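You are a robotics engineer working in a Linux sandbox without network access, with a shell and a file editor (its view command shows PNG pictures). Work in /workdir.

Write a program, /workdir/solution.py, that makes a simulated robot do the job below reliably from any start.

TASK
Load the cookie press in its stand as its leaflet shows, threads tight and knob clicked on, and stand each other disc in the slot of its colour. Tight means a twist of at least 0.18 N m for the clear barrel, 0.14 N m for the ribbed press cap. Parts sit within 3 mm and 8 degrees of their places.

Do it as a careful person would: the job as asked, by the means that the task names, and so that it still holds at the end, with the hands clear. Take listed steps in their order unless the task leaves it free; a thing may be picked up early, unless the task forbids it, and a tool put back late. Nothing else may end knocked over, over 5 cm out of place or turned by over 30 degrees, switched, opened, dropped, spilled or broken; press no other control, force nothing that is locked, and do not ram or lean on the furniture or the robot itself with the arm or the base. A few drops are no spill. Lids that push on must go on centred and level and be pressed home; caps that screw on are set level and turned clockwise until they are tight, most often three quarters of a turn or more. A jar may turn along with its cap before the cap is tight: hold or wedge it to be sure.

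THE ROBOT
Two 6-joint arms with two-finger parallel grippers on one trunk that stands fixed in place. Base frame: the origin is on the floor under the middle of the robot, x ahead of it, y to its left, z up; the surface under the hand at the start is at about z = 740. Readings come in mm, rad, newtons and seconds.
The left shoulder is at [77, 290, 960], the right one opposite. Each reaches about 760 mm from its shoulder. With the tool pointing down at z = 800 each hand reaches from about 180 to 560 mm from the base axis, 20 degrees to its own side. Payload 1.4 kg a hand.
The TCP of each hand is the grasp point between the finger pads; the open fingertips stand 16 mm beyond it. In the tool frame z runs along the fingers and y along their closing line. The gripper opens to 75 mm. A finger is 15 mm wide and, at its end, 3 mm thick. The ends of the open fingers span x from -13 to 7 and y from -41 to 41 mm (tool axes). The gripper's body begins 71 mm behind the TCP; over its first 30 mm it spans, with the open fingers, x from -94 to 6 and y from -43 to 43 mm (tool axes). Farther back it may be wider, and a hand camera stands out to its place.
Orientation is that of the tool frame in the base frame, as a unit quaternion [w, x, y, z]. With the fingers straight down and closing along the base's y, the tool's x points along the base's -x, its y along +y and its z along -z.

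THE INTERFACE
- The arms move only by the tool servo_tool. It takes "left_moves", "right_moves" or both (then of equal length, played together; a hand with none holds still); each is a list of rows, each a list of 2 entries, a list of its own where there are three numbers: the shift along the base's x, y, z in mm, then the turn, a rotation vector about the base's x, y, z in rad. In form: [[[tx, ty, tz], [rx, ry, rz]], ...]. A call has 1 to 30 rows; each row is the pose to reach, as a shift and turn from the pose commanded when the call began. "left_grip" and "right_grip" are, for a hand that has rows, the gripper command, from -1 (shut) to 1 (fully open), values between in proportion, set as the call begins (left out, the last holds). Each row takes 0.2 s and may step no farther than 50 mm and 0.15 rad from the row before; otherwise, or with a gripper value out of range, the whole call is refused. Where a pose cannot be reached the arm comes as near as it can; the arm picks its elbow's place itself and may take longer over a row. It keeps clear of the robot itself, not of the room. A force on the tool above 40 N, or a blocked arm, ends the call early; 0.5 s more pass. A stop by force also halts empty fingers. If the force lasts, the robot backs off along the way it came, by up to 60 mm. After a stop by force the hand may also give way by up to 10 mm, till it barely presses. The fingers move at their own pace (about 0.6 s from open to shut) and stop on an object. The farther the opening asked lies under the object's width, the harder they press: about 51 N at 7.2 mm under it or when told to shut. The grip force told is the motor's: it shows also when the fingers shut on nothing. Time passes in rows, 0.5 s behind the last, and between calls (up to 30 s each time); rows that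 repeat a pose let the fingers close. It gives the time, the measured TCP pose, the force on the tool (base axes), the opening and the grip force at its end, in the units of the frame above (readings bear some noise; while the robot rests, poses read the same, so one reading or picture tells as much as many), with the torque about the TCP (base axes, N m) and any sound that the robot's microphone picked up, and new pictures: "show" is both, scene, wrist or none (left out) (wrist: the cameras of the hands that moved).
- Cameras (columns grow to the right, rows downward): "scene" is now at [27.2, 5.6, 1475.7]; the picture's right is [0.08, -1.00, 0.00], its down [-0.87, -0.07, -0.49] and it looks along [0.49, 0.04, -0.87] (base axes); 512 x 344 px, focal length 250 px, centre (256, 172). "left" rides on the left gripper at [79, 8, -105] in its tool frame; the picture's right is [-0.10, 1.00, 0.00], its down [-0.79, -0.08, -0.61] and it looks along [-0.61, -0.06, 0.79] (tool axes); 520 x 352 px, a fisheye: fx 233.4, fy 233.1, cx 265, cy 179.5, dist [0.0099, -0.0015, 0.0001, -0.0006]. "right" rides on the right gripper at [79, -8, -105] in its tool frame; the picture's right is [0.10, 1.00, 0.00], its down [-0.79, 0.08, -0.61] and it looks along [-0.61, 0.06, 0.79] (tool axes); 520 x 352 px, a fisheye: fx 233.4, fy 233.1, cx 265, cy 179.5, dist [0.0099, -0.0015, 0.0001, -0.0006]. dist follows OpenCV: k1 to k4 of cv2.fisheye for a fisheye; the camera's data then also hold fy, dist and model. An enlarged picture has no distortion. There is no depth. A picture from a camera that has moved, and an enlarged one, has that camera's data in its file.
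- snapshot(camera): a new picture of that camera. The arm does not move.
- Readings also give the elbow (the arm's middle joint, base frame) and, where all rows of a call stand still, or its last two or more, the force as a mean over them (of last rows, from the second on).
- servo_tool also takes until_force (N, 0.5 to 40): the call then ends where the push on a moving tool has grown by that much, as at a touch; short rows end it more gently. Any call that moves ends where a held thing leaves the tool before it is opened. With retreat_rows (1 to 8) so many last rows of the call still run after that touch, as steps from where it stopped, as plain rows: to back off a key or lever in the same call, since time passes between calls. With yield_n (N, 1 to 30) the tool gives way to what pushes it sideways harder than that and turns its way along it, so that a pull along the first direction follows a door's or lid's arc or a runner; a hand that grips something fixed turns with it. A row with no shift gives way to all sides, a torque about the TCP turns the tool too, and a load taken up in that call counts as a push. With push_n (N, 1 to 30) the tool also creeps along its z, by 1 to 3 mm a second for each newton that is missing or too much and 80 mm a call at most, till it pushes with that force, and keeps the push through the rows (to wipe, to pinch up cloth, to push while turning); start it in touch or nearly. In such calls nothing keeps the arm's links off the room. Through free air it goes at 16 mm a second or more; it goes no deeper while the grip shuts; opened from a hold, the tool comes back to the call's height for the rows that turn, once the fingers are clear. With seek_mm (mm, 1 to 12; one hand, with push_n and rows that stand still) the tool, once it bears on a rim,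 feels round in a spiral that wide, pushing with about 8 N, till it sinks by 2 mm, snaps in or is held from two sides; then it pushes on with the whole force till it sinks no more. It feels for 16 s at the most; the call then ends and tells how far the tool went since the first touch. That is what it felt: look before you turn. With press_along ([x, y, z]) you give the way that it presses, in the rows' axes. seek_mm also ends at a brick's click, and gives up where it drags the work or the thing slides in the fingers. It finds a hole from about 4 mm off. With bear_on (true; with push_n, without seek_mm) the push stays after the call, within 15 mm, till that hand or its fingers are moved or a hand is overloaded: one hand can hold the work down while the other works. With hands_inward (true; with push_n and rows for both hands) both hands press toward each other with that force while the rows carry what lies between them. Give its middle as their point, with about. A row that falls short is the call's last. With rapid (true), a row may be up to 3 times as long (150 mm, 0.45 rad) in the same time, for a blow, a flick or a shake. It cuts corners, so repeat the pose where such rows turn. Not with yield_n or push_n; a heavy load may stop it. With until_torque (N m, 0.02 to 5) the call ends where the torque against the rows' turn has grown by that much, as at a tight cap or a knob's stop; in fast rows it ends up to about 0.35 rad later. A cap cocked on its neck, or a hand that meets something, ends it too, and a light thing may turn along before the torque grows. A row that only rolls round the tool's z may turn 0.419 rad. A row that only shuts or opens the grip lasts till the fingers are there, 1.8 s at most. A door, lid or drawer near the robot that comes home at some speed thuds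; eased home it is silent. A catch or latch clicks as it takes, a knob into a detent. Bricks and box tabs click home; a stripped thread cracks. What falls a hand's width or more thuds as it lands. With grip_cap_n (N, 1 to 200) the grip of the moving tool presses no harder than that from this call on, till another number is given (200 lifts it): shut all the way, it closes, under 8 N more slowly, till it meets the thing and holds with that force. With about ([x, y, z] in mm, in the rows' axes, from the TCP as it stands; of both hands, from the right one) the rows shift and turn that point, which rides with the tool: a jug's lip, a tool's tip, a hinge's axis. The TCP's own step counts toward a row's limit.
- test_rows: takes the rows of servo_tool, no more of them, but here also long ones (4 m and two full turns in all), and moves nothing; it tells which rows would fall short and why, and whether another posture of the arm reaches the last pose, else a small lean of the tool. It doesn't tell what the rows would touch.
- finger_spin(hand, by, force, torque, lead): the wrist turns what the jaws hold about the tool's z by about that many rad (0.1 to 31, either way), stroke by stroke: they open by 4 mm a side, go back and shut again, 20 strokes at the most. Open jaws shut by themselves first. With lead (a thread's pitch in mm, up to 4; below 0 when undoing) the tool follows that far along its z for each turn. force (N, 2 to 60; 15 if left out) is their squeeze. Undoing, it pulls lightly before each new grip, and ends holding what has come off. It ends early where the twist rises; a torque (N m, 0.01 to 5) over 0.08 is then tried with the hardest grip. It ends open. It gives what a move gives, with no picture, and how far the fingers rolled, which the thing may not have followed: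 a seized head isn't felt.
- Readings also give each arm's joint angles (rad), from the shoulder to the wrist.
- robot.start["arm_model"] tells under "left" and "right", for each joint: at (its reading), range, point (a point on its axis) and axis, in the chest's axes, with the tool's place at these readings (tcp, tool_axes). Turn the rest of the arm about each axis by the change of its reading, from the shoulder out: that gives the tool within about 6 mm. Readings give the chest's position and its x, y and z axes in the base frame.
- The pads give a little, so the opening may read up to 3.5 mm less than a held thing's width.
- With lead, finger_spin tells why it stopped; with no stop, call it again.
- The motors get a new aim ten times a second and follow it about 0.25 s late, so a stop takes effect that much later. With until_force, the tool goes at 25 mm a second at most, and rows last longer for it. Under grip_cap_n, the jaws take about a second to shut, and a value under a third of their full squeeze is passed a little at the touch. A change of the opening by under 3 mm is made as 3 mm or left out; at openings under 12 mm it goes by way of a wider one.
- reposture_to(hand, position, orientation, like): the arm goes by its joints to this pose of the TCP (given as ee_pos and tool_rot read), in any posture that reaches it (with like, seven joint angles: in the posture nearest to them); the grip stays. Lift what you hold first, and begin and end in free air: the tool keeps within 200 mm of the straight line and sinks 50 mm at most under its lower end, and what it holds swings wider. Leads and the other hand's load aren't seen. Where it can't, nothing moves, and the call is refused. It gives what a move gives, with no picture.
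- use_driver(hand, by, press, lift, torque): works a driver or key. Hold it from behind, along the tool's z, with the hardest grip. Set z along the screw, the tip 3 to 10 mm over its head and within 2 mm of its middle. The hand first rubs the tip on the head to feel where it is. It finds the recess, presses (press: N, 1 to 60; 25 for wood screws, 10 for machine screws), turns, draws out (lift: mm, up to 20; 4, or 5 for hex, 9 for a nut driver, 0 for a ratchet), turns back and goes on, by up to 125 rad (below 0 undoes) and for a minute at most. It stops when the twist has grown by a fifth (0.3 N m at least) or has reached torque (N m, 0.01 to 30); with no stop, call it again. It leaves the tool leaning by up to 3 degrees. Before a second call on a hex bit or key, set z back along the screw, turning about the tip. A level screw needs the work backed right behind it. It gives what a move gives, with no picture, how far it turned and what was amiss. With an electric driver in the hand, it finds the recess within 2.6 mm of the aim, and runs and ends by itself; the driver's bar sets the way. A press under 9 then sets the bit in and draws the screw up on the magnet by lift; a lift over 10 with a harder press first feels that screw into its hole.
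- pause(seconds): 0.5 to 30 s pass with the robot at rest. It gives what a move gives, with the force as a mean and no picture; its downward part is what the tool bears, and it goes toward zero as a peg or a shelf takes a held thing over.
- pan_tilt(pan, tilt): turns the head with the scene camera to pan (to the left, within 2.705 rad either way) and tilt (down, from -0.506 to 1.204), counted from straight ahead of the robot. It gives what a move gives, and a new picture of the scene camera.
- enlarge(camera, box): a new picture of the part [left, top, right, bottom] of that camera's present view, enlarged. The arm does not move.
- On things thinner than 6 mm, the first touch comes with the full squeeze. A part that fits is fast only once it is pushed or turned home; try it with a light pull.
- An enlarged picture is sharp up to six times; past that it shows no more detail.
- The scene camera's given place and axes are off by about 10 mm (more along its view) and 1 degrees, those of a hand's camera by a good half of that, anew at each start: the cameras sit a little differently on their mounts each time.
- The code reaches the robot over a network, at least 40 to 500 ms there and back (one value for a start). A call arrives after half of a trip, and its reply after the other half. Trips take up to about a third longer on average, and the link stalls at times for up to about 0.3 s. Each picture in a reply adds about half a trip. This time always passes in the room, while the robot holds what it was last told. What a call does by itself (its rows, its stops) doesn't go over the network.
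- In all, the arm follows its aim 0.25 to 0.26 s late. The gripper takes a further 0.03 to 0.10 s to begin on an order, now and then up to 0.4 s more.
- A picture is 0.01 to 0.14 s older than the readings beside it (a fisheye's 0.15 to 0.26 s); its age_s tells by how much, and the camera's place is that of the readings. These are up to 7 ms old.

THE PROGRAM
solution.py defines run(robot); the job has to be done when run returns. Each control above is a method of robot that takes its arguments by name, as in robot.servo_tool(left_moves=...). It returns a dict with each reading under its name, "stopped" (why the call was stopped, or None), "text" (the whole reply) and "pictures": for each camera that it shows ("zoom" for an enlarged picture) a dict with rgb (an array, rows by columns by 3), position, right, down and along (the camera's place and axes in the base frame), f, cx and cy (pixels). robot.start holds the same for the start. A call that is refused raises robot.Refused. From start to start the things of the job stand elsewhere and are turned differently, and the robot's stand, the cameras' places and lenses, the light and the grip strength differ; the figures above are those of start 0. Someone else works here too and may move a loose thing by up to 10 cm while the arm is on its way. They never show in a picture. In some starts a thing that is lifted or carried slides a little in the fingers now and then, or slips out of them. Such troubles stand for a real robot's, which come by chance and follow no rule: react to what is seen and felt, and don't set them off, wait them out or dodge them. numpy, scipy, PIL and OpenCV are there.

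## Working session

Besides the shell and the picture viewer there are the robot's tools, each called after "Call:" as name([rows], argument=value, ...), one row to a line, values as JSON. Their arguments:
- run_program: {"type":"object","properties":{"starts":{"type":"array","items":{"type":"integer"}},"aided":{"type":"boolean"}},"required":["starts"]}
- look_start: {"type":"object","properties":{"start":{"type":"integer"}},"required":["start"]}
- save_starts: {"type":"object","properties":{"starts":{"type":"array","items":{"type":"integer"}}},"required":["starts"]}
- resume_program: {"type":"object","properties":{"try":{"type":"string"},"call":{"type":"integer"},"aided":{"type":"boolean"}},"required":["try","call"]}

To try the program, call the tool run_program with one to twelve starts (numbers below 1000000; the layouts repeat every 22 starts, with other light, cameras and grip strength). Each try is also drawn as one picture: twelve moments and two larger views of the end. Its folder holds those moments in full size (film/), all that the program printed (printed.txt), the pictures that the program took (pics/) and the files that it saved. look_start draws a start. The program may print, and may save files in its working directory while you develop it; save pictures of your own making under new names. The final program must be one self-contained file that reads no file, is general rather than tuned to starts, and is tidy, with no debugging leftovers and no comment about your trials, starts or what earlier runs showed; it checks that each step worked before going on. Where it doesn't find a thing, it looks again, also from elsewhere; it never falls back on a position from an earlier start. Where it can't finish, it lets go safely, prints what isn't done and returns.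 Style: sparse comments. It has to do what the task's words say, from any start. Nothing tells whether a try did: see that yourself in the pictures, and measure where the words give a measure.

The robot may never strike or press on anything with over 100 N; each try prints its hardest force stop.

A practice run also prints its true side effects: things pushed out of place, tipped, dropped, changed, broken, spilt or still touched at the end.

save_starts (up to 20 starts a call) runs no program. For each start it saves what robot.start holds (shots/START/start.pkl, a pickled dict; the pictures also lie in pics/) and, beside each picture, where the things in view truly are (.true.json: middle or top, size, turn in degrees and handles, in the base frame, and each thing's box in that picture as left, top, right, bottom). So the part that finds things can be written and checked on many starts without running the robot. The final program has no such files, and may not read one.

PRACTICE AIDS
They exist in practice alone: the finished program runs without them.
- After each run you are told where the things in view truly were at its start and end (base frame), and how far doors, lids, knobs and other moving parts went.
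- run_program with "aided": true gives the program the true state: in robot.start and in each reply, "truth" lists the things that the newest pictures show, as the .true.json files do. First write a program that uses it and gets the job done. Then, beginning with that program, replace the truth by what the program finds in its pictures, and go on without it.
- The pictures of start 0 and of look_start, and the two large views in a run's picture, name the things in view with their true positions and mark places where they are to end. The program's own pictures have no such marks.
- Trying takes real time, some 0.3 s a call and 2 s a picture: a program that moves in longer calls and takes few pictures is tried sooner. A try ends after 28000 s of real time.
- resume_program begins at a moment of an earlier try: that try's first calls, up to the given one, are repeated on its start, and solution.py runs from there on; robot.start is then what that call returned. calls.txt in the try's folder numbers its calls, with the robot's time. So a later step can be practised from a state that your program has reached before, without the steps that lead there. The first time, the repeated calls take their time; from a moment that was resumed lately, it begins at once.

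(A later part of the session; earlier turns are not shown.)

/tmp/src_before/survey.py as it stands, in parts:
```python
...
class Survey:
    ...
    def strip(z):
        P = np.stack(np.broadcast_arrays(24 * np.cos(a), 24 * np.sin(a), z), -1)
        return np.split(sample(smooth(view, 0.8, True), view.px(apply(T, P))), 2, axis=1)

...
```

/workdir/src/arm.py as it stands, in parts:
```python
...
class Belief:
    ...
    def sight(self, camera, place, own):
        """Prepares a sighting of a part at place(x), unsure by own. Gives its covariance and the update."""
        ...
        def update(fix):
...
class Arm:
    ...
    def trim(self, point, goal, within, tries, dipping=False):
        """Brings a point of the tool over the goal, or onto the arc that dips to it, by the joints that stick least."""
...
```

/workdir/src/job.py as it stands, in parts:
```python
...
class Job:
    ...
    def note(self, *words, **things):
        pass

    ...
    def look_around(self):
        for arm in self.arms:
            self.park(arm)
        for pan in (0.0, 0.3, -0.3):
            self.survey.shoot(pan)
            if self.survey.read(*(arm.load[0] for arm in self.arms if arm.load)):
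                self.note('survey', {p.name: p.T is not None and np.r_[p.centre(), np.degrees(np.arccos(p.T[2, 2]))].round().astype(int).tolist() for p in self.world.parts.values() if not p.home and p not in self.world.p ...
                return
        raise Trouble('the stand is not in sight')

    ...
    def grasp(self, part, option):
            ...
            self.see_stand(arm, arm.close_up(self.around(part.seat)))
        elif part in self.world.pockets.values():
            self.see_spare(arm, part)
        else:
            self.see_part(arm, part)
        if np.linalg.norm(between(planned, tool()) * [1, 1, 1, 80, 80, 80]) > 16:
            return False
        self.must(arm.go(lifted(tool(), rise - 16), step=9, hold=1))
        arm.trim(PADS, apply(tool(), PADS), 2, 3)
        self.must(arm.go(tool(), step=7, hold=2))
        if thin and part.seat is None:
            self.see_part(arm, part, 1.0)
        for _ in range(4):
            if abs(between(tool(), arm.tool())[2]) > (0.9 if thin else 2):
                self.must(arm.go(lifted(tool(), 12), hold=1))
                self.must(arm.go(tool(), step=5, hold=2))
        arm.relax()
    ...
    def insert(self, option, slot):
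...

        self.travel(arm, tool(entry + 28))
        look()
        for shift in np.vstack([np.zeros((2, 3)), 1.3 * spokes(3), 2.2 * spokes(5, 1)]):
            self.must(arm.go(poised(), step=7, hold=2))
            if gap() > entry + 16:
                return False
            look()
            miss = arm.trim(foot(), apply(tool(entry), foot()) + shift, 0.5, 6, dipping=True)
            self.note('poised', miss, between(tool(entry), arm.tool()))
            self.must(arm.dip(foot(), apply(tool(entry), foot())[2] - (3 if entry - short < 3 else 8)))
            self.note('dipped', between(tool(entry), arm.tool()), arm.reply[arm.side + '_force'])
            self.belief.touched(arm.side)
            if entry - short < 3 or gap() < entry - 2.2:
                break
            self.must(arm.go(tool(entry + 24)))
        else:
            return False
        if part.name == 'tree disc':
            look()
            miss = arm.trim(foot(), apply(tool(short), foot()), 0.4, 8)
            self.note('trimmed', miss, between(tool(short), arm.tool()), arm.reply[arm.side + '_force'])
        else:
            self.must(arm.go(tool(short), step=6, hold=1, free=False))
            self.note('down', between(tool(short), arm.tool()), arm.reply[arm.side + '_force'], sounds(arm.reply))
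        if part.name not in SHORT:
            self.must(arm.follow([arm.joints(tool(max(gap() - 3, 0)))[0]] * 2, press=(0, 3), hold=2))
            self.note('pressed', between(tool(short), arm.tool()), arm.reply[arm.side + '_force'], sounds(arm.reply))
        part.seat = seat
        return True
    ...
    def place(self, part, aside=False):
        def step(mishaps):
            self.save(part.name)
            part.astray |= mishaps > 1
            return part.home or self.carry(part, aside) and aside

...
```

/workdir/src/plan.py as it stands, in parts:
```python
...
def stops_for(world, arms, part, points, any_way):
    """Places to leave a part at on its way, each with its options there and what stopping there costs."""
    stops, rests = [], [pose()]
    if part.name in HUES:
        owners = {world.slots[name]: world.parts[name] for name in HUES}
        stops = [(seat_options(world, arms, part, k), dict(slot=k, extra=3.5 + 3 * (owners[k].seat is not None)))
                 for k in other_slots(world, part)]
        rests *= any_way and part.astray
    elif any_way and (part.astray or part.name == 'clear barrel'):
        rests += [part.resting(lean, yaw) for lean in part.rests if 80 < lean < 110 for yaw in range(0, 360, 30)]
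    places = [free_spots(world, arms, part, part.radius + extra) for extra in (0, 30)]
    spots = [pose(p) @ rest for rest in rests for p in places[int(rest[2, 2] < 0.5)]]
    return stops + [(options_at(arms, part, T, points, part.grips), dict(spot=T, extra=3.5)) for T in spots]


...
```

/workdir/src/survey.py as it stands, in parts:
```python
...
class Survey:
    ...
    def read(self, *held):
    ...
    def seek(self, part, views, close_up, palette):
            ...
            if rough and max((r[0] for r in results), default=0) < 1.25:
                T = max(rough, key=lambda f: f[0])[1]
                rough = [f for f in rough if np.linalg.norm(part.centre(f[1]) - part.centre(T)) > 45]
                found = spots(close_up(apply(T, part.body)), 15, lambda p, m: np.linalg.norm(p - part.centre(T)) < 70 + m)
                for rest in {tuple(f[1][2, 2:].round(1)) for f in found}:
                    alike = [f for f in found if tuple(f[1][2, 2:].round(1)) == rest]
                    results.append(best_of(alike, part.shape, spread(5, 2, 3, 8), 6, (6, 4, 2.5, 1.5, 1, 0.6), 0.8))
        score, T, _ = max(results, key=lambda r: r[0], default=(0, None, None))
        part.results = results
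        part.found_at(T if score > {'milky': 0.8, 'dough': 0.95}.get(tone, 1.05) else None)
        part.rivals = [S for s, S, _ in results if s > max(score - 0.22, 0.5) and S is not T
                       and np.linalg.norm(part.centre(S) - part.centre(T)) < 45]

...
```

```bash
cd /workdir && head -12 src/kin.py src/cam.py src/fit.py src/shape.py src/arm.py; grep -n "note\|save\|print" src/kin.py src/cam.py src/fit.py src/shape.py src/arm.py src/world.py src/survey.py src/plan.py; cat dev/devjob.py dev/sol_main.py dev/sol_slip.py
```

```text
==> src/kin.py <==
import numpy as np
from scipy.spatial.transform import Rotation

UP = np.array([0.0, 0.0, 1.0])
DOWN = np.diag([-1.0, 1.0, -1.0])


def rot(v):
    return Rotation.from_rotvec(v).as_matrix()


def rotvec(R):

==> src/cam.py <==
from kin import *
import cv2


class View:
    """A picture with its lens; T is the camera's pose in whatever frame the caller works in."""

    def __init__(self, pic, T=None):
        self.rgb = np.asarray(pic['rgb'])
        self.f, self.fy = pic['f'], pic.get('fy', pic['f'])
        self.c = np.array([pic['cx'], pic['cy']]) - 0.5
        self.k = pic['dist'] if pic.get('model') == 'fisheye' else None

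==> src/fit.py <==
from cam import *
from scipy.spatial import ConvexHull, cKDTree

# colour directions in which the inner side of an edge stands out
BRIGHT = np.array([1, 1, 1]) / 1.7
DARK = -BRIGHT
RED = np.array([1, -2, 1]) / 2.0
GREEN = -RED
WARM = np.array([1, 0, -1]) / 1.2
COOL = -WARM
ANY = np.zeros(3)


==> src/shape.py <==
from fit import *

BLUE = np.array([-0.3, 0, 1.2])
OLIVE = np.array([-1.4, 2.2, -0.8])


class Shape:
    """Edges and hiding solids of a part, about its upright z axis with the origin in its foot."""

    def __init__(self):
        self.fixed, self.creases, self.walls, self.solids = [], [], [], []


==> src/arm.py <==
from shape import *

TABLE = 740.0
LOW = np.array([-2.3, -1.45, -1.5, -3.05, -1.48, -2.03])
HIGH = np.array([2.3, 2.0, 1.42, -0.06, 1.48, 2.03])
SAG = np.array([0.0, 0.0003, 0.002, 0.009, 0.009, 0.0])
STIFFNESS = np.array([80.0, 80, 80, 10, 10, 10])
DRAG = np.array([0, 1.5, 0, 0, 0, 0]) / 1000
PRESLIDE = np.array([6.0, 4, 4, 5, 4, 6]) / 1000
PLAY = np.array([1.5, 3.0, 3.0, 6.0, 4.0, 4.0]) / 1000
PLAY_SPAN = np.array([0.05, 0.35, 0.35, 0.3, 0.15, 0.1])
JOLT = np.array([1.5, 1.5, 1.5, 3.5, 3.5, 4.0]) / 1000
import sys;sys.path[:0]=['/workdir/src','/workdir/dev']
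from job import *
from rec import Rec
from bundle import crop
import pickle,glob,os,time,traceback
from PIL import Image
def fmt(w):
    if isinstance(w,np.ndarray) and w.shape==(6,): return '[%.1f %.1f %.1f|%.1f %.1f %.1f]'%(*w[:3],*np.degrees(w[3:]))
    if isinstance(w,np.ndarray): return str(w.round(1).tolist())
    if isinstance(w,(float,np.floating)): return '%.2f'%w
    return str(w)[:330]
SKIP={'results','claims','rests','lag','radius','height','robot','belief','world','survey','arms','parts','shape','grips','points','body','planes','cover','likes','stand_shape','holder_shape','sheets','load','reply','lens','log','k','force','stand_points','lodgers','pockets','taken','flip'}
class Dev(Job):
    def __init__(s,robot):
        super().__init__(robot);s.log=open('notes.txt','w');s.k=0;os.makedirs('fits',exist_ok=True)
    def note(s,*w,fix=None,shape=None,view=None,blocks=(),was=None,prior=None,arm=None):
        t=f'{s.robot.n:3d} {s.robot.time:5.0f} '+' '.join(map(fmt,w))
        if fix is not None:
            t+=f' sup {fix.support:.2f}/{fix.count} '+fmt(between(was,fix.T));s.k+=1
            Image.fromarray(crop(view,shape,fix.T,blocks)).save(f'fits/{s.robot.n:03d}_{s.k}_{w[0].replace(" ","_")}.jpg',quality=88)
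            with open('fits.pkl','ab') as f: pickle.dump((s.robot.n,w[0],{k:v for k,v in view.__dict__.items() if k!='blurred'},fix.T,was,blocks,dict(prior=prior,cov=fix.cov,support=fix.support,x=s.belief.x.copy(),arm=arm and {k:np.copy(getattr(arm,k)) for k in('side','q','way','bend','mount','width','command')})),f)
        print(t,file=s.log,flush=True)
    def objects(s): return [s,s.belief,s.world,s.survey,*s.arms,*s.world.parts.values()]
    def save(s,label):
        st=[{k:v for k,v in o.__dict__.items() if k not in SKIP} for o in s.objects()]
        loads=[a.load and (a.load[0].name,a.load[1],a.load[0].grips.index(s.taken.grip),s.taken.like) for a in s.arms]
        pickle.dump((st,loads,s.robot.n,[{k:p.name for k,p in d.items()} for d in (s.world.lodgers,s.world.pockets)]),open(f'state_{s.robot.n:03d}_{s.robot.time:.1f}.pkl','wb'));s.note('== save',label)
    def restore(s,f):
        data,loads,n,lodgers=pickle.load(open(f,'rb'))
        for o,d in zip(s.objects(),data): o.__dict__.update({k:v for k,v in d.items() if k not in SKIP})
        for a,l in zip(s.arms,loads):
            a.load=l and (s.world.parts[l[0]],l[1])
            if l: s.taken=Option(0,a,a.load[0].grips[l[2]],l[3])
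        s.world.lodgers,s.world.pockets=({k:s.world.parts[p] for k,p in d.items()} for d in lodgers)
        s.robot.n=n;s.note('restored',f)
def make(robot,cls=None,state=None):
    """A job for a fresh start, or for a resumed one."""
    r=Rec(robot);t=robot.start['time_s']
    if t==0: return (cls or Dev)(r),False
    st=os.getcwd().split('start')[-1]
    fs=[f for f in glob.glob(f'/workdir/runs/*_start{st}/state_*.pkl') if -.1<t-float(f[:-4].split('_')[-1])<1.6]
    now=robot.start
    fs=[f for f in sorted(fs) if np.abs(pickle.load(open(f,'rb'))[0][4]['read'][:3,3]-now['left_ee_pos']).max()<3]
    first=[d for d in sorted(glob.glob(f'/workdir/runs/*_start{st}/log.pkl')) if os.path.getsize(d)>1e5 and pickle.load(open(d,'rb'))[2]['time_s']==0][-1]
    r.start=pickle.load(open(first,'rb'))[2]
    j=(cls or Dev)(r);j.restore(state or fs[-1])
    for a in j.arms: a.take(now)
    return j,True
def offline(run,n=None):
    """The job as saved in a run, at the last save up to call n."""
    from rec import load
    d=glob.glob('/workdir/runs/'+run)[-1];log=load(d)
    class R: start=log[0][2];n=0;time=0
    cwd=os.getcwd();os.makedirs('/tmp/off',exist_ok=True);os.chdir('/tmp/off');j=Dev(R)
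    j.restore([f for f in sorted(glob.glob(d+'/state_*')) if n is None or int(f.split('_')[-2])<=n][-1]);os.chdir(cwd)
    return j,log
import sys;sys.path[:0]=['/workdir/src','/workdir/dev']
from devjob import *
def run(robot):
    j,resumed=make(robot)
    try:
        if not resumed: j.start()
        j.work()
        j.note('DONE')
    except Exception as e:
        j.note('CRASH',repr(e));print(traceback.format_exc()[-400:] if not isinstance(e,Trouble) else e);j.give_up()
import sys;sys.path[:0]=['/workdir/src','/workdir/dev']
from devjob import *
SETS=[['nozzle ring','piston','star disc'],['tree disc','dough log','palm knob'],['clear barrel','press cap','shell disc'],['piston','palm knob','heart disc'],['dough log','fish disc','shell disc']]
class Slip(Dev):
    def travel(s,arm,goal,opening=None):
        if arm.load and arm.load[0].name in s.drops and goal.ndim==2:
            name=arm.load[0].name;s.drops.remove(name);f=min(s.rng.uniform(0,1.15),1)
            for o in s.arms:
                if o is not arm: s.park(o)
            arm.aim();stops=route(arm,arm.joints(goal)[0],arm.width,s.world.obstacles(arm.load[0]),arm.load)
            fine=[q for a,b in zip([arm.q]+stops,stops) for q in np.linspace(a,b,int(np.abs(b-a).max()/0.03)+2)[1:]]
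            k=int(f*(len(fine)-1));arm.parked=False;arm.swing(fine[k%6:k+1:6],hold=1)
            arm.follow(fine[k:k+6:2],grip=min(arm.width+14,75),hold=2,free=False);arm.grip(0);s.note('INJECT drop',name,f,arm.tool()[:3,3])
            raise Trouble('injected')
        super().travel(arm,goal,opening)
def run(robot):
    j,resumed=make(robot,Slip);n=int(os.getcwd().split('start')[-1])
    if not resumed: j.rng=np.random.default_rng(n);j.drops=list(SETS[n%5])
    try:
        if not resumed: j.start()
        j.work()
        j.note('DONE')
    except Exception as e:
        j.note('CRASH',repr(e));print(traceback.format_exc()[-600:] if not isinstance(e,Trouble) else e);j.give_up()
```

```bash
cd /workdir && cat src/arm.py
```

```text
from shape import *

TABLE = 740.0
LOW = np.array([-2.3, -1.45, -1.5, -3.05, -1.48, -2.03])
HIGH = np.array([2.3, 2.0, 1.42, -0.06, 1.48, 2.03])
SAG = np.array([0.0, 0.0003, 0.002, 0.009, 0.009, 0.0])
STIFFNESS = np.array([80.0, 80, 80, 10, 10, 10])
DRAG = np.array([0, 1.5, 0, 0, 0, 0]) / 1000
PRESLIDE = np.array([6.0, 4, 4, 5, 4, 6]) / 1000
PLAY = np.array([1.5, 3.0, 3.0, 6.0, 4.0, 4.0]) / 1000
PLAY_SPAN = np.array([0.05, 0.35, 0.35, 0.3, 0.15, 0.1])
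JOLT = np.array([1.5, 1.5, 1.5, 3.5, 3.5, 4.0]) / 1000
BACKLASH = 0.0023
WRIST_BEARS = 1.7


class Trouble(Exception):
    """A step didn't come out as it should."""


def gravity(side, q):
    T, points, axes = fk(side, q)
    masses = [(1.0, (points[1] + points[2]) / 2, 2), (0.9, (points[2] + points[3]) / 2, 3), (0.4, points[3], 4),
              (0.35, points[4], 5), (0.75, points[4] + 70 * T[:3, 2], 6)]
    lever = np.array([sum(m * (c - points[j]) for m, c, k in masses if j < k) for j in range(6)])
    return 9.81e-3 * (np.cross(UP, lever) * axes).sum(1)


def jacobian(side, q):
    T, points, axes = fk(side, q)
    return np.vstack([np.cross(axes, T[:3, 3] - points).T, axes.T])


def pressing(side, q, force):
    """The lead of the joints that presses the tool down; what the wrist can't bear becomes a push outward."""
    J = jacobian(side, q)[:3] / 1000
    down, outward = -force * J[2], np.array([np.cos(q[0]), np.sin(q[0]), 0]) @ J
    excess = max(down[3] - WRIST_BEARS, 0)
    return (down + excess * outward / max(-outward[3], 0.1)) / STIFFNESS


def blend(A, B, t):
    return nudge(A, t * between(A, B))


class Belief:
    """Kalman filter over the errors of both arms and of the head camera, and over the stand's place."""
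    ARM = {'left': 0, 'right': 18}
    HEAD, STAND = slice(36, 42), slice(42, 48)

    def __init__(self):
        arm = np.r_[np.radians([1.2, 0.8, 1.2, 2.5, 2.5, 2.5]), PLAY, 1, 1, 1, np.radians([0.4] * 3)]
        self.x = np.zeros(48)
        self.P = np.diag(np.r_[arm, arm, 10, 10, 14, np.radians([1.2] * 3), np.zeros(6)]**2)
        self.stand0 = None

    def stand(self, x=None):
        return nudge(self.stand0, (self.x if x is None else x)[self.STAND])

    def reset_stand(self, T):
        self.stand0 = T
        self.x[self.STAND] = 0
        self.P[self.STAND] = self.P[:, self.STAND] = 0
        self.P[self.STAND, self.STAND] = spread(30, 0.5, 0.05, 10)

    def loosen_stand(self, mm, degrees):
        self.P[self.STAND, self.STAND] += spread(mm, 0, 0, degrees)

    def travelled(self, side, dq):
        """Play in the joints is forgotten as they move."""
        i = self.ARM[side] + np.arange(6, 12)
        keep = np.exp(-np.abs(dq) / PLAY_SPAN)
        self.x[i] *= keep
        self.P[i] *= keep[:, None]
        self.P[:, i] *= keep
        self.P[i, i] += (1 - keep**2) * PLAY**2

    def touched(self, side):
        """A contact may push the joints through their play."""
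        i = self.ARM[side] + np.arange(6, 12)
        self.P[i, i] += JOLT**2

    def sight(self, camera, place, own):
        """Prepares a sighting of a part at place(x), unsure by own. Gives its covariance and the update."""
        x0 = np.r_[self.x, np.zeros(6)]
        P = np.zeros((54, 54))
        P[:48, :48], P[48:, 48:] = self.P, own
        now = camera(x0)

        def linear(x):
            def seen(y):
                return now @ inv(camera(y)) @ nudge(place(y), y[48:])
            T = seen(x)
            return T, np.array([between(T, seen(x + d)) for d in 1e-4 * np.eye(54)]).T * 1e4

        H0 = linear(x0)[1]
        ray = np.r_[(place(x0) - now)[:3, 3], 0, 0, 0]
        floor = spread(0.1, 0.1, 0.08, 0.05) + np.outer(ray, ray) * (1.5e-5 * np.linalg.norm(ray))**2
        S0 = H0 @ P @ H0.T + floor

        def update(fix):
            x = x0
            for _ in range(3):
                T, H = linear(x)
                S = H @ P @ H.T + floor
                K = P @ H.T @ np.linalg.inv(S)
                x = x0 + K @ (between(T, fix.T) + H @ (x - x0))
            gained = np.linalg.inv(fix.cov) - np.linalg.inv(S0)
            after = P - K @ (S - np.linalg.inv(np.linalg.inv(S) + gained)) @ K.T
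            self.x, self.P = x[:48], (after + after.T)[:48, :48] / 2
            return nudge(place(x), x[48:])
        return S0, update


class Arm:
    """One arm, moved and read in true coordinates."""

    def __init__(self, robot, side, belief):
        self.robot, self.side, self.belief = robot, side, belief
        self.sign = 1 if side == 'left' else -1
        self.aside = np.array([self.sign * 1.2, -0.25, 0.3, -0.12, 0, 0])
        self.q = self.command = None
        self.trail = [0.0]
        self.take(robot.start)
        self.lens = View(robot.start['pictures'][side])
        self.mount = inv(self.read) @ self.lens.T
        self.lag = np.array([1, -1])[:, None] * np.array([7, 4, 10, 9, 7, 6]) / 1000
        self.way = np.zeros(6)
        self.load = self.palette = None
        self.parked = False

    def take(self, reply):
        w, *xyz = reply[self.side + '_tool_rot']
        self.read = pose(reply[self.side + '_ee_pos'], Rotation.from_quat([*xyz, w]).as_matrix())
        a = np.delete(reply[self.side + '_joint angles'], 2) - np.pi / 2 * np.array([0, 0, 1, 1, 1, 0])
        q = a * [-self.sign, 1, 1, 1, self.sign, self.sign]
        J = jacobian(self.side, q)[:3]
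        q = q + J.T @ np.linalg.solve(J @ J.T + 200**2 * np.eye(3), self.read[:3, 3] - fk(self.side, q)[0][:3, 3])
        if self.q is not None:
            motor, q[0] = q[0], self.q[0]
            for back in self.trail:
                q[0] = np.clip(q[0], motor + back - BACKLASH, motor + back + BACKLASH)
            self.trail = [0.0]
            self.belief.travelled(self.side, q - self.q)
        self.q, self.width, self.reply = q, reply[self.side + '_width'], reply
        self.bend = SAG * gravity(self.side, q)
        return reply

    def errors(self, x=None):
        e = (self.belief.x if x is None else x)[Belief.ARM[self.side]:][:18]
        return e[:6] + e[6:12], pose(e[12:15], rot(e[15:]))

    def tool(self, x=None):
        offset, end = self.errors(x)
        return fk(self.side, self.q + self.bend + offset)[0] @ end

    def camera(self, x=None):
        return self.tool(x) @ self.mount

    def tool_at(self, q, rough=False):
        offset, end = self.errors()
        return fk(self.side, q + (self.bend if rough else SAG * gravity(self.side, q)) + offset)[0] @ end

    def joints(self, T, rough=False):
        """Joint readings that put the tool truly at T, and the reach left over in mm."""
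        offset, end = self.errors()
        q, spare = ik(self.side, T @ inv(end), 2.0)
        return q - offset - (self.bend if rough else SAG * gravity(self.side, q - offset)), spare

    def to_read(self, direction):
        return fk(self.side, self.q)[0][:3, :3] @ self.tool()[:3, :3].T @ direction

    def sync(self):
        """Makes the commanded pose known again."""
        T = fk(self.side, self.q)[0]
        x, y, z, w = Rotation.from_matrix(T[:3, :3]).as_quat()
        like = np.insert(self.q * [-self.sign, 1, 1, 1, self.sign, self.sign]
                         + np.pi / 2 * np.array([0, 0, 1, 1, 1, 0]), 2, 0)
        try:
            self.take(self.robot.reposture_to(hand=self.side, position=T[:3, 3].tolist(),
                                              orientation=[float(a) for a in (w, x, y, z)], like=like.tolist()))
        except self.robot.Refused:
            pass
        self.command = T

    def aim(self):
        if self.command is None:
            self.sync()
        return self.command

    def send(self, poses, grip=None, **options):
        chain = [self.aim()]
        for T in poses:
            step = between(chain[-1], T)
            n = int(max(np.linalg.norm(step[:3]) / 48, np.linalg.norm(step[3:]) / 0.145)) + 1
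            chain += [blend(chain[-1], T, k / n) for k in range(1, n + 1)]
        if grip is not None:
            options[self.side + '_grip'] = float(np.clip(grip / 37.5 - 1, -1, 1))
        for i in range(1, len(chain), 30):
            rows = [between(chain[i - 1], T).reshape(2, 3).tolist() for T in chain[i:i + 30]]
            reply = self.take(self.robot.servo_tool(**{self.side + '_moves': rows}, **options))
            if reply['stopped'] or 'out of reach' in reply['text']:
                self.command = None
                return reply
        self.command = chain[-1]
        return reply

    def band(self, q):
        """How far each joint's command must lead it, up or down, before it slides."""
        return self.lag + np.array([[1], [-1]]) * DRAG * np.abs(gravity(self.side, q))

    def follow(self, path, hold=0, free=True, press=0.0, insist=False, **options):
        """Runs through joint readings, one a row, leading each joint by the lag that its friction causes."""
        lead, last, origin, poses = ik(self.side, self.aim())[0] - self.q, self.q, self.q, []
        if np.abs(lead).max() > 0.15:
            lead = np.zeros(6)
        for q, force in zip(path, np.broadcast_to(press, len(path))):
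            high, low = self.band(q)
            change = (q - last) * (high - low) / PRESLIDE
            if insist:
                high, low = np.maximum(high, lead), np.minimum(low, lead)
            lead = np.clip(lead + change, low, high)
            self.way = np.clip(self.way + (q - last) / 0.006, -1, 1)
            poses.append(fk(self.side, np.clip(q + lead + pressing(self.side, q, force), LOW - 0.02, HIGH + 0.02))[0])
            last = q
        self.trail = [q[0] - last[0] for q in path[-30:]]
        reply = self.send(poses + poses[-1:] * hold, **options)
        if free and hold and not np.any(press) and self.command is not None:
            for j in np.flatnonzero((np.abs(self.q - origin) > 0.008) & (np.abs(self.way) > 0.99)):
                self.lag[int(self.way[j] < 0), j] += 0.35 * np.clip(last[j] - self.q[j], -0.01, 0.01)
            self.lag[0] = np.maximum(self.lag[0], self.lag[1] + 0.002)
        return reply

    def relax(self):
        """Takes the strain off the joints, so that they don't creep on."""
        return self.send([fk(self.side, self.q + self.lag.mean(0))[0]])

    def straight(self, goals, step=12.0, turn=0.06):
        """Joint readings along straight lines through true poses."""
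        path, last = [], self.tool()
        for T in goals:
            d = between(last, T)
            n = int(max(np.linalg.norm(d[:3]) / step, np.linalg.norm(d[3:]) / turn)) + 1
            path += [self.joints(blend(last, T, k / n))[0] for k in range(1, n + 1)]
            last = T
        return path

    def go(self, *goals, step=12.0, turn=0.06, **options):
        self.aim()
        return self.follow(self.straight(goals, step, turn), **options)

    def swing(self, stops, pace=1.0, **options):
        """Through joint readings by the joints, easing in and out."""
        self.aim()
        fine = [self.q]
        for q in stops:
            fine += list(np.linspace(fine[-1], q, 21)[1:])
        poses = [fk(self.side, q)[0] for q in fine]
        steps = np.array([between(a, b) for a, b in zip(poses, poses[1:])])
        cost = np.r_[0, np.cumsum(np.maximum(np.linalg.norm(steps[:, :3], axis=1) / 40,
                                             np.linalg.norm(steps[:, 3:], axis=1) / 0.13) + 1e-6)] / pace
        n = int(cost[-1]) + 2
        ease = np.minimum(np.minimum(np.arange(n) + 1, n - np.arange(n)) / 2, 1)
        at = np.cumsum(ease) / ease.sum() * cost[-1]
        return self.follow(np.array([np.interp(at, cost, a) for a in np.array(fine).T]).T, **options)

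    def dipped(self, point, z):
        """The joint readings at which the shoulder alone has brought a point of the tool to height z."""
        q = self.q.copy()
        for _ in range(3):
            p = apply(self.tool_at(q), point)
            _, places, axes = fk(self.side, q)
            q[1] += (z - p[2]) / np.cross(axes[1], p - places[1])[2]
        return q

    def trim(self, point, goal, within, tries, dipping=False):
        """Brings a point of the tool over the goal, or onto the arc that dips to it, by the joints that stick least."""
        for left in range(tries, -1, -1):
            q = self.dipped(point, goal[2]) if dipping else self.q
            p = apply(self.tool_at(q), point)
            d = (goal - p)[:2]
            if np.linalg.norm(d) <= within or not left:
                return np.linalg.norm(d)
            _, places, axes = fk(self.side, q)
            dq = np.zeros(6)
            dq[[0, 3]] = np.linalg.lstsq(np.cross(axes, p - places)[[0, 3], :2].T, d, rcond=0.1)[0]
            self.follow([self.q + dq], hold=1, free=False, insist=True)

    def dip(self, point, z):
        """Lowers by the shoulder alone, whose arc stays true however it sticks and slips."""
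        q = self.dipped(point, z)
        rows = int(abs(q[1] - self.q[1]) / 0.007) + 2
        return self.follow(np.linspace(self.q, q, rows)[1:], hold=2, free=False, insist=True)

    def grip(self, width, rows=1, **options):
        return self.send([self.aim()] * rows, grip=width, **options)

    def view(self, picture):
        return View(picture, self.camera())

    def wide(self):
        return self.view(self.robot.snapshot(camera=self.side)['pictures'][self.side])

    def close_up(self, points, least=90):
        """An enlarged picture that holds these points of the base frame."""
        self.lens.T = self.camera()
        uv = self.lens.px(np.atleast_2d(points))
        half = np.clip(np.ptp(uv, axis=0).max() / 2 + 10, least / 2, 140)
        middle = np.clip((uv.min(0) + uv.max(0)) / 2, half, [self.lens.w - half, self.lens.h - half])
        box = np.r_[middle - half, middle + half].round().tolist()
        return self.view(self.robot.enlarge(camera=self.side, box=box)['pictures']['zoom'])

    def blocks(self):
        return placed(self.tool(), finger_blocks(self.width))

    def find_fingers(self):
        """Finds the fingers in the hand's own picture, which tells where its camera truly sits."""
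        shape, tool = finger_shape(self.width), self.tool()
        view = self.close_up(apply(tool, [[0, -55, -25], [0, 55, -25], [0, 0, 35]]))
        starts = [s for depth in (-12, -6, 0, 6, 12)
                  for s in slide(shape, view, pose(depth * view.T[:3, 2]) @ tool, 16, keep=1)]
        fixes = [refine(shape, [view], T, spread(6, 6, 0.6, 0.6), reaches=(3, 2, 1, 0.6, 0.4, 0.4), guess=tool)
                 for _, T in sorted(starts, key=lambda s: -s[0])[:3]]
        best = max(fixes, key=lambda f: f.count)
        if best.support > 0.7:
            self.mount = inv(best.T) @ view.T
        return best.support > 0.7


def search(shape, view, T, prior, blocks=(), radius=None, others=(), plain=False, rough=False):
    """Fits a part that may be some way off its expected pose T, or off one of the others."""
    radius = radius or float(np.clip(3 * np.sqrt(np.linalg.eigvalsh(prior[:3, :3])[-1]), 7, 60))
    ray = view.rays([view.w / 2, view.h / 2])
    deep = np.sqrt(ray @ prior[:3, :3] @ ray)
    starts = sorted((s for S in (T, *others) for k in ((0, -1.3, 1.3) if deep > 1.5 else (0,))
                     for s in slide(shape, view, pose(k * deep * ray) @ S, radius, blocks, 2, plain)), key=lambda s: -s[0])
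    reaches = [r for r in (6, 4, 2.5) if r < radius / 3] + ([3, 2.5] if rough else [1.8, 1.8, 1.2, 0.8, 0.5, 0.5])
    fixes = [refine(shape, [view], S, prior, blocks, reaches, T, plain)
             for score, S in starts[:4] if score > 0.7 * starts[0][0]]
    return max(fixes, key=lambda f: f.count, default=Fix(T, prior, 0.0, 0, 9.0))


def swivelled(T, about, degrees):
    return [pose(about, rz(np.radians(a))) @ pose(-about) @ T for a in degrees]
```

```bash
cd /workdir && python3 - <<'E'
import re
p='src/job.py';s=open(p).read()
s=s.replace("miss = arm.trim(","arm.trim(").replace("self.note('poised', miss, ","self.note('poised', ").replace("self.note('trimmed', miss, ","self.note('trimmed', ")
s=s.replace("np.degrees(np.arccos(p.T[2, 2]))","np.degrees(np.arccos(p.T[2, 2].clip(-1, 1)))")
open(p,'w').write(s)
p='src/world.py';s=open(p).read()
s=s.replace("\n\n\n\nSPARES","\n\n\nSPARES")
open(p,'w').write(s)
p='src/plan.py';s=open(p).read()
s=s.replace("        rests *= any_way and part.astray\n","        rests = rests if any_way and part.astray else []\n")
open(p,'w').write(s)
E
cat > dev/build.py <<'E'
"""Joins src/*.py into one file, without the development hooks."""
import ast,sys,re
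MODS='kin cam fit shape arm world survey plan job'.split()
TITLES=dict(kin='Poses and kinematics',cam='Cameras',fit='Fitting edges to pictures',shape='Shapes of the things',arm='The arms',world='Parts, grips and free space',survey='Finding things with the head camera',plan='Planning a carry',job='The job')
HEAD='''"""Loads the cookie press in its stand and stands the spare discs in the slots of their colours.

Everything is found by fitting known shapes to the pictures. The same sightings tell the errors of the soft
arms, so that parts are steered into their seats by sight. Lengths are in mm, poses are 4 x 4 matrices.
"""
'''
def hook(n):
    if isinstance(n,ast.Expr) and isinstance(n.value,ast.Call) and ast.unparse(n.value.func) in('self.note','self.save'): return True
    if isinstance(n,ast.FunctionDef) and n.name in('note','sounds'): return True
    return isinstance(n,ast.Assign) and ast.unparse(n.targets[0])=='part.results'
imports,body=set(),[]
for m in MODS:
    text=open(f'/workdir/src/{m}.py').read();lines=text.split('\n');drop=set()
    for n in ast.walk(ast.parse(text)):
        if isinstance(n,(ast.Import,ast.ImportFrom)):
            if not(isinstance(n,ast.ImportFrom) and n.module in MODS): imports.add(ast.unparse(n))
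        elif not hook(n): continue
        drop|=set(range(n.lineno-1,n.end_lineno))
    t='\n'.join(l for i,l in enumerate(lines) if i not in drop).strip('\n')
    t=re.sub(r'\n\n\n+(?=    )','\n\n',t);t=re.sub(r'\n{4,}','\n\n\n',t)
    body.append(f'# ---- {TITLES[m]}\n\n'+t)
froms={}
for i in imports:
    if i.startswith('from'): froms.setdefault(i.split()[1],set()).update(x.strip() for x in i.split('import')[1].split(','))
lines=[i for i in imports if i.startswith('import')]+[f'from {k} import '+', '.join(sorted(v)) for k,v in froms.items()]
third=lambda l:l.split()[1].split('.')[0] in('numpy','scipy','cv2','PIL')
key=lambda l:(l.startswith('from'),l)
out=HEAD+'\n'.join(sorted((l for l in lines if not third(l)),key=key))+'\n\n'+'\n'.join(sorted(filter(third,lines),key=key))+'\n\n\n'+'\n\n\n'.join(body)+'\n'
tree=ast.parse(out)
names=[n.name for n in tree.body if isinstance(n,(ast.FunctionDef,ast.ClassDef))]+[t.id for n in tree.body if isinstance(n,ast.Assign) for x in n.targets for t in ast.walk(x) if isinstance(t,ast.Name)]
print('twice:',{n for n in names if names.count(n)>1})
meths=[f.name for n in tree.body if isinstance(n,ast.ClassDef) for f in n.body if isinstance(f,ast.FunctionDef) and not f.name.startswith('__')]
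print('unused:',[n for n in names+meths if len(re.findall(r'\b'+n+r'\b',out))<2 and n!='run'])
print('long lines:',sum(len(l)>130 for l in out.split('\n')),'lines:',out.count('\n'))
open(sys.argv[1] if len(sys.argv)>1 else '/workdir/solution.py','w').write(out)
E
python3 dev/build.py && python3 -c "import solution" && head -30 solution.py; python3 -m pyflakes solution.py 2>&1 | head
```

```text
twice: set()
unused: []
long lines: 8 lines: 2386
"""Loads the cookie press in its stand and stands the spare discs in the slots of their colours.

Everything is found by fitting known shapes to the pictures. The same sightings tell the errors of the soft
arms, so that parts are steered into their seats by sight. Lengths are in mm, poses are 4 x 4 matrices.
"""
from contextlib import suppress
from copy import copy
from functools import lru_cache
from itertools import product

import cv2
import numpy as np
from scipy.optimize import linear_sum_assignment
from scipy.spatial import ConvexHull, cKDTree
from scipy.spatial.transform import Rotation


# ---- Poses and kinematics

UP = np.array([0.0, 0.0, 1.0])
DOWN = np.diag([-1.0, 1.0, -1.0])


def rot(v):
    return Rotation.from_rotvec(v).as_matrix()


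def rotvec(R):
    return Rotation.from_matrix(R).as_rotvec()
python3.13: No module named pyflakes
```

Call:
run_program(starts=[43,45])

```text
start 43: the program ran to its end; ended at 214 s after 109 calls; force stops 0; side effects: none; picture: runs/028_start43/film.png
truly, at the start (base frame, mm): slate press stand middle [366.0, -15.0, 755.0], turned -89.0 degrees; nozzle ring middle [222.0, 37.0, 750.0], turned -113.0 degrees; tree disc middle [236.0, 294.0, 759.0], turned -99.0 degrees; chilled dough log middle [302.0, -203.0, 765.0], turned 3.0 degrees; press piston middle [329.0, 192.0, 779.0], turned 167.0 degrees; star disc middle [481.0, -113.0, 769.0], turned 7.0 degrees; heart disc middle [473.0, -41.0, 769.0], turned 7.0 degrees; fish disc middle [485.0, -149.0, 769.0], turned 7.0 degrees; shell disc middle [477.0, -77.0, 769.0], turned 7.0 degrees; clear barrel middle [461.0, 222.0, 764.0], turned -108.0 degrees; ribbed press cap middle [215.0, -195.0, 748.0], turned -140.0 degrees; black palm knob middle [251.0, -88.0, 754.0], turned 65.0 degrees; dough coaster middle [275.0, -335.0, 742.0], turned 90.0 degrees; white disc holder middle [479.0, -95.0, 749.0], turned -83.0 degrees; disc rest middle [236.0, 294.0, 749.0], turned 81.0 degrees; purple round plug middle [363.0, 394.0, 746.0], turned -90.0 degrees
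truly, at the end (base frame, mm): slate press stand middle [366.0, -15.0, 755.0], turned -89.0 degrees; nozzle ring middle [365.0, 70.0, 773.0], turned 151.0 degrees; tree disc middle [355.0, 153.0, 741.0], turned -92.0 degrees; chilled dough log middle [302.0, -203.0, 765.0], turned 3.0 degrees; press piston middle [329.0, 192.0, 779.0], turned 167.0 degrees; star disc middle [481.0, -113.0, 769.0], turned 7.0 degrees; heart disc middle [473.0, -41.0, 769.0], turned 7.0 degrees; fish disc middle [485.0, -149.0, 769.0], turned 7.0 degrees; shell disc middle [477.0, -77.0, 769.0], turned 7.0 degrees; clear barrel middle [461.0, 222.0, 764.0], turned -108.0 degrees; ribbed press cap middle [215.0, -195.0, 748.0], turned -140.0 degrees; black palm knob middle [251.0, -88.0, 754.0], turned 65.0 degrees; purple lead middle [265.0, 420.0, 742.0]; blue lead middle [265.0, 536.0, 742.0]; disc rest middle [236.0, 294.0, 749.0], turned 81.0 degrees; dough coaster middle [275.0, -335.0, 742.0], turned 90.0 degrees
Stopped: the tree disc is not where it was. Not done: tree disc, clear barrel, dough log, piston, press cap, palm knob, star disc, heart disc, fish disc, shell disc

start 45: the program ran to its end; ended at 1349 s after 785 calls; force stops 1, the hardest at 40 N; side effects: none; picture: runs/028_start45/film.png
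truly, at the start (base frame, mm): slate press stand middle [618.0, 102.0, 755.0], turned -101.0 degrees; nozzle ring middle [450.0, -41.0, 750.0], turned -143.0 degrees; tree disc middle [493.0, 98.0, 759.0], turned -77.0 degrees; chilled dough log middle [440.0, -289.0, 765.0], turned -23.0 degrees; press piston middle [525.0, -321.0, 779.0], turned -174.0 degrees; heart disc middle [564.0, -151.0, 769.0], turned -3.0 degrees; fish disc middle [559.0, -259.0, 769.0], turned -3.0 degrees; clear barrel middle [392.0, 191.0, 764.0], turned -120.0 degrees; ribbed press cap middle [708.0, -199.0, 748.0], turned 1.0 degrees; black palm knob middle [567.0, -389.0, 754.0], turned -61.0 degrees; dough coaster middle [475.0, -435.0, 742.0], turned 90.0 degrees; disc rest middle [493.0, 98.0, 749.0], turned 103.0 degrees; purple lead middle [465.0, 320.0, 742.0]
truly, at the end (base frame, mm): slate press stand middle [618.0, 102.0, 755.0], turned -101.0 degrees; nozzle ring middle [634.0, 186.0, 772.0], turned -102.0 degrees; tree disc middle [634.0, 186.0, 770.0], turned 117.0 degrees; chilled dough log middle [634.0, 186.0, 797.0], turned 37.0 degrees; press piston middle [634.0, 186.0, 861.0], turned -109.0 degrees; star disc middle [616.0, 98.0, 772.0], turned -11.0 degrees; heart disc middle [612.0, 63.0, 772.0], turned -10.0 degrees; fish disc middle [605.0, 28.0, 772.0], turned -11.0 degrees; shell disc middle [598.0, -6.0, 772.0], turned -11.0 degrees; clear barrel middle [634.0, 186.0, 819.0], turned -165.0 degrees; ribbed press cap middle [634.0, 186.0, 864.0], turned 33.0 degrees; black palm knob middle [634.0, 186.0, 902.0], turned 19.0 degrees; blue lead middle [465.0, 436.0, 742.0]; dough coaster middle [475.0, -435.0, 742.0], turned 90.0 degrees
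```

View /workdir/runs/028_start43/film.png

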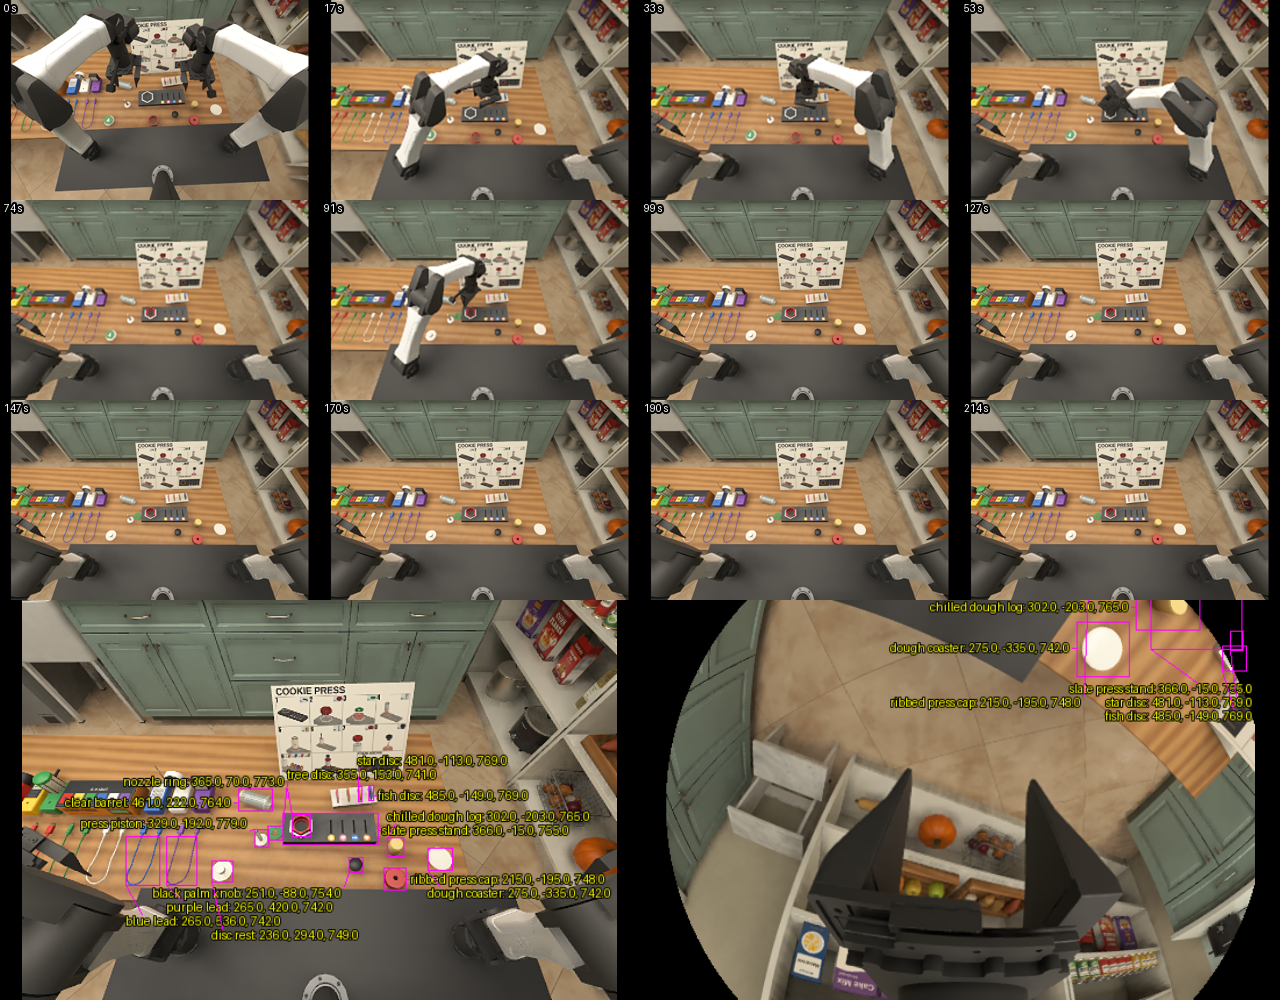

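```bash
cd /workdir && cut -c1-210 runs/028_start43/calls.txt | sed -n 30,80p; ls runs/028_start43/pics | head -60 | tr '\n' ' '
```

```text
30 55.9 s enlarge
31 57.7 s servo_tool
32 58.7 s servo_tool
33 59.7 s servo_tool
34 61.5 s servo_tool
35 62.5 s servo_tool
36 63.8 s servo_tool
37 64.6 s servo_tool
38 65.6 s servo_tool
39 67.0 s servo_tool
40 67.1 s enlarge
41 74.3 s servo_tool
42 78.4 s servo_tool
43 78.5 s enlarge
44 79.8 s servo_tool
45 81.2 s servo_tool
46 81.3 s enlarge
47 82.3 s servo_tool
48 83.2 s servo_tool
49 85.6 s servo_tool
50 86.8 s servo_tool
51 90.2 s servo_tool
52 91.0 s reposture_to
53 92.8 s servo_tool
54 94.0 s servo_tool
55 94.0 s enlarge
56 98.2 s servo_tool
57 99.3 s pan_tilt
58 99.4 s enlarge
59 99.6 s enlarge
60 102.7 s enlarge
61 112.0 s servo_tool
62 112.1 s enlarge
63 113.6 s servo_tool
64 114.5 s servo_tool
65 115.5 s servo_tool
66 116.5 s servo_tool
67 117.7 s servo_tool
68 117.8 s enlarge
69 119.6 s servo_tool
70 125.7 s servo_tool
71 126.7 s pan_tilt
72 126.8 s enlarge
73 127.0 s enlarge
74 129.2 s enlarge
75 137.8 s servo_tool
76 137.9 s enlarge
77 139.9 s servo_tool
78 145.7 s servo_tool
79 146.8 s pan_tilt
80 146.9 s enlarge
000_left.json 000_left.png 000_right.json 000_right.png 000_scene.json 000_scene.png 001_zoom.json 001_zoom.png 004_zoom.json 004_zoom.png 008_scene.json 008_scene.png 009_zoom.json 009_zoom.png 010_zoom.json 010_zoom.png 013_left.json 013_left.png 015_left.json 015_left.png 019_right.json 019_right.png 022_right.json 022_right.png 025_zoom.json 025_zoom.png 035_zoom.json 035_zoom.png 037_zoom.json 037_zoom.png 049_zoom.json 049_zoom.png 053_zoom.json 053_zoom.png 057_zoom.json 057_zoom.png 068_zoom.json 068_zoom.png 071_scene.json 071_scene.png 072_zoom.json 072_zoom.png 073_zoom.json 073_zoom.png 074_zoom.json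 074_zoom.png 077_zoom.json 077_zoom.png 083_zoom.json 083_zoom.png 087_scene.json 087_scene.png 088_zoom.json 088_zoom.png 089_zoom.json 089_zoom.png 090_zoom.json 090_zoom.png 093_zoom.json 093_zoom.png 
```

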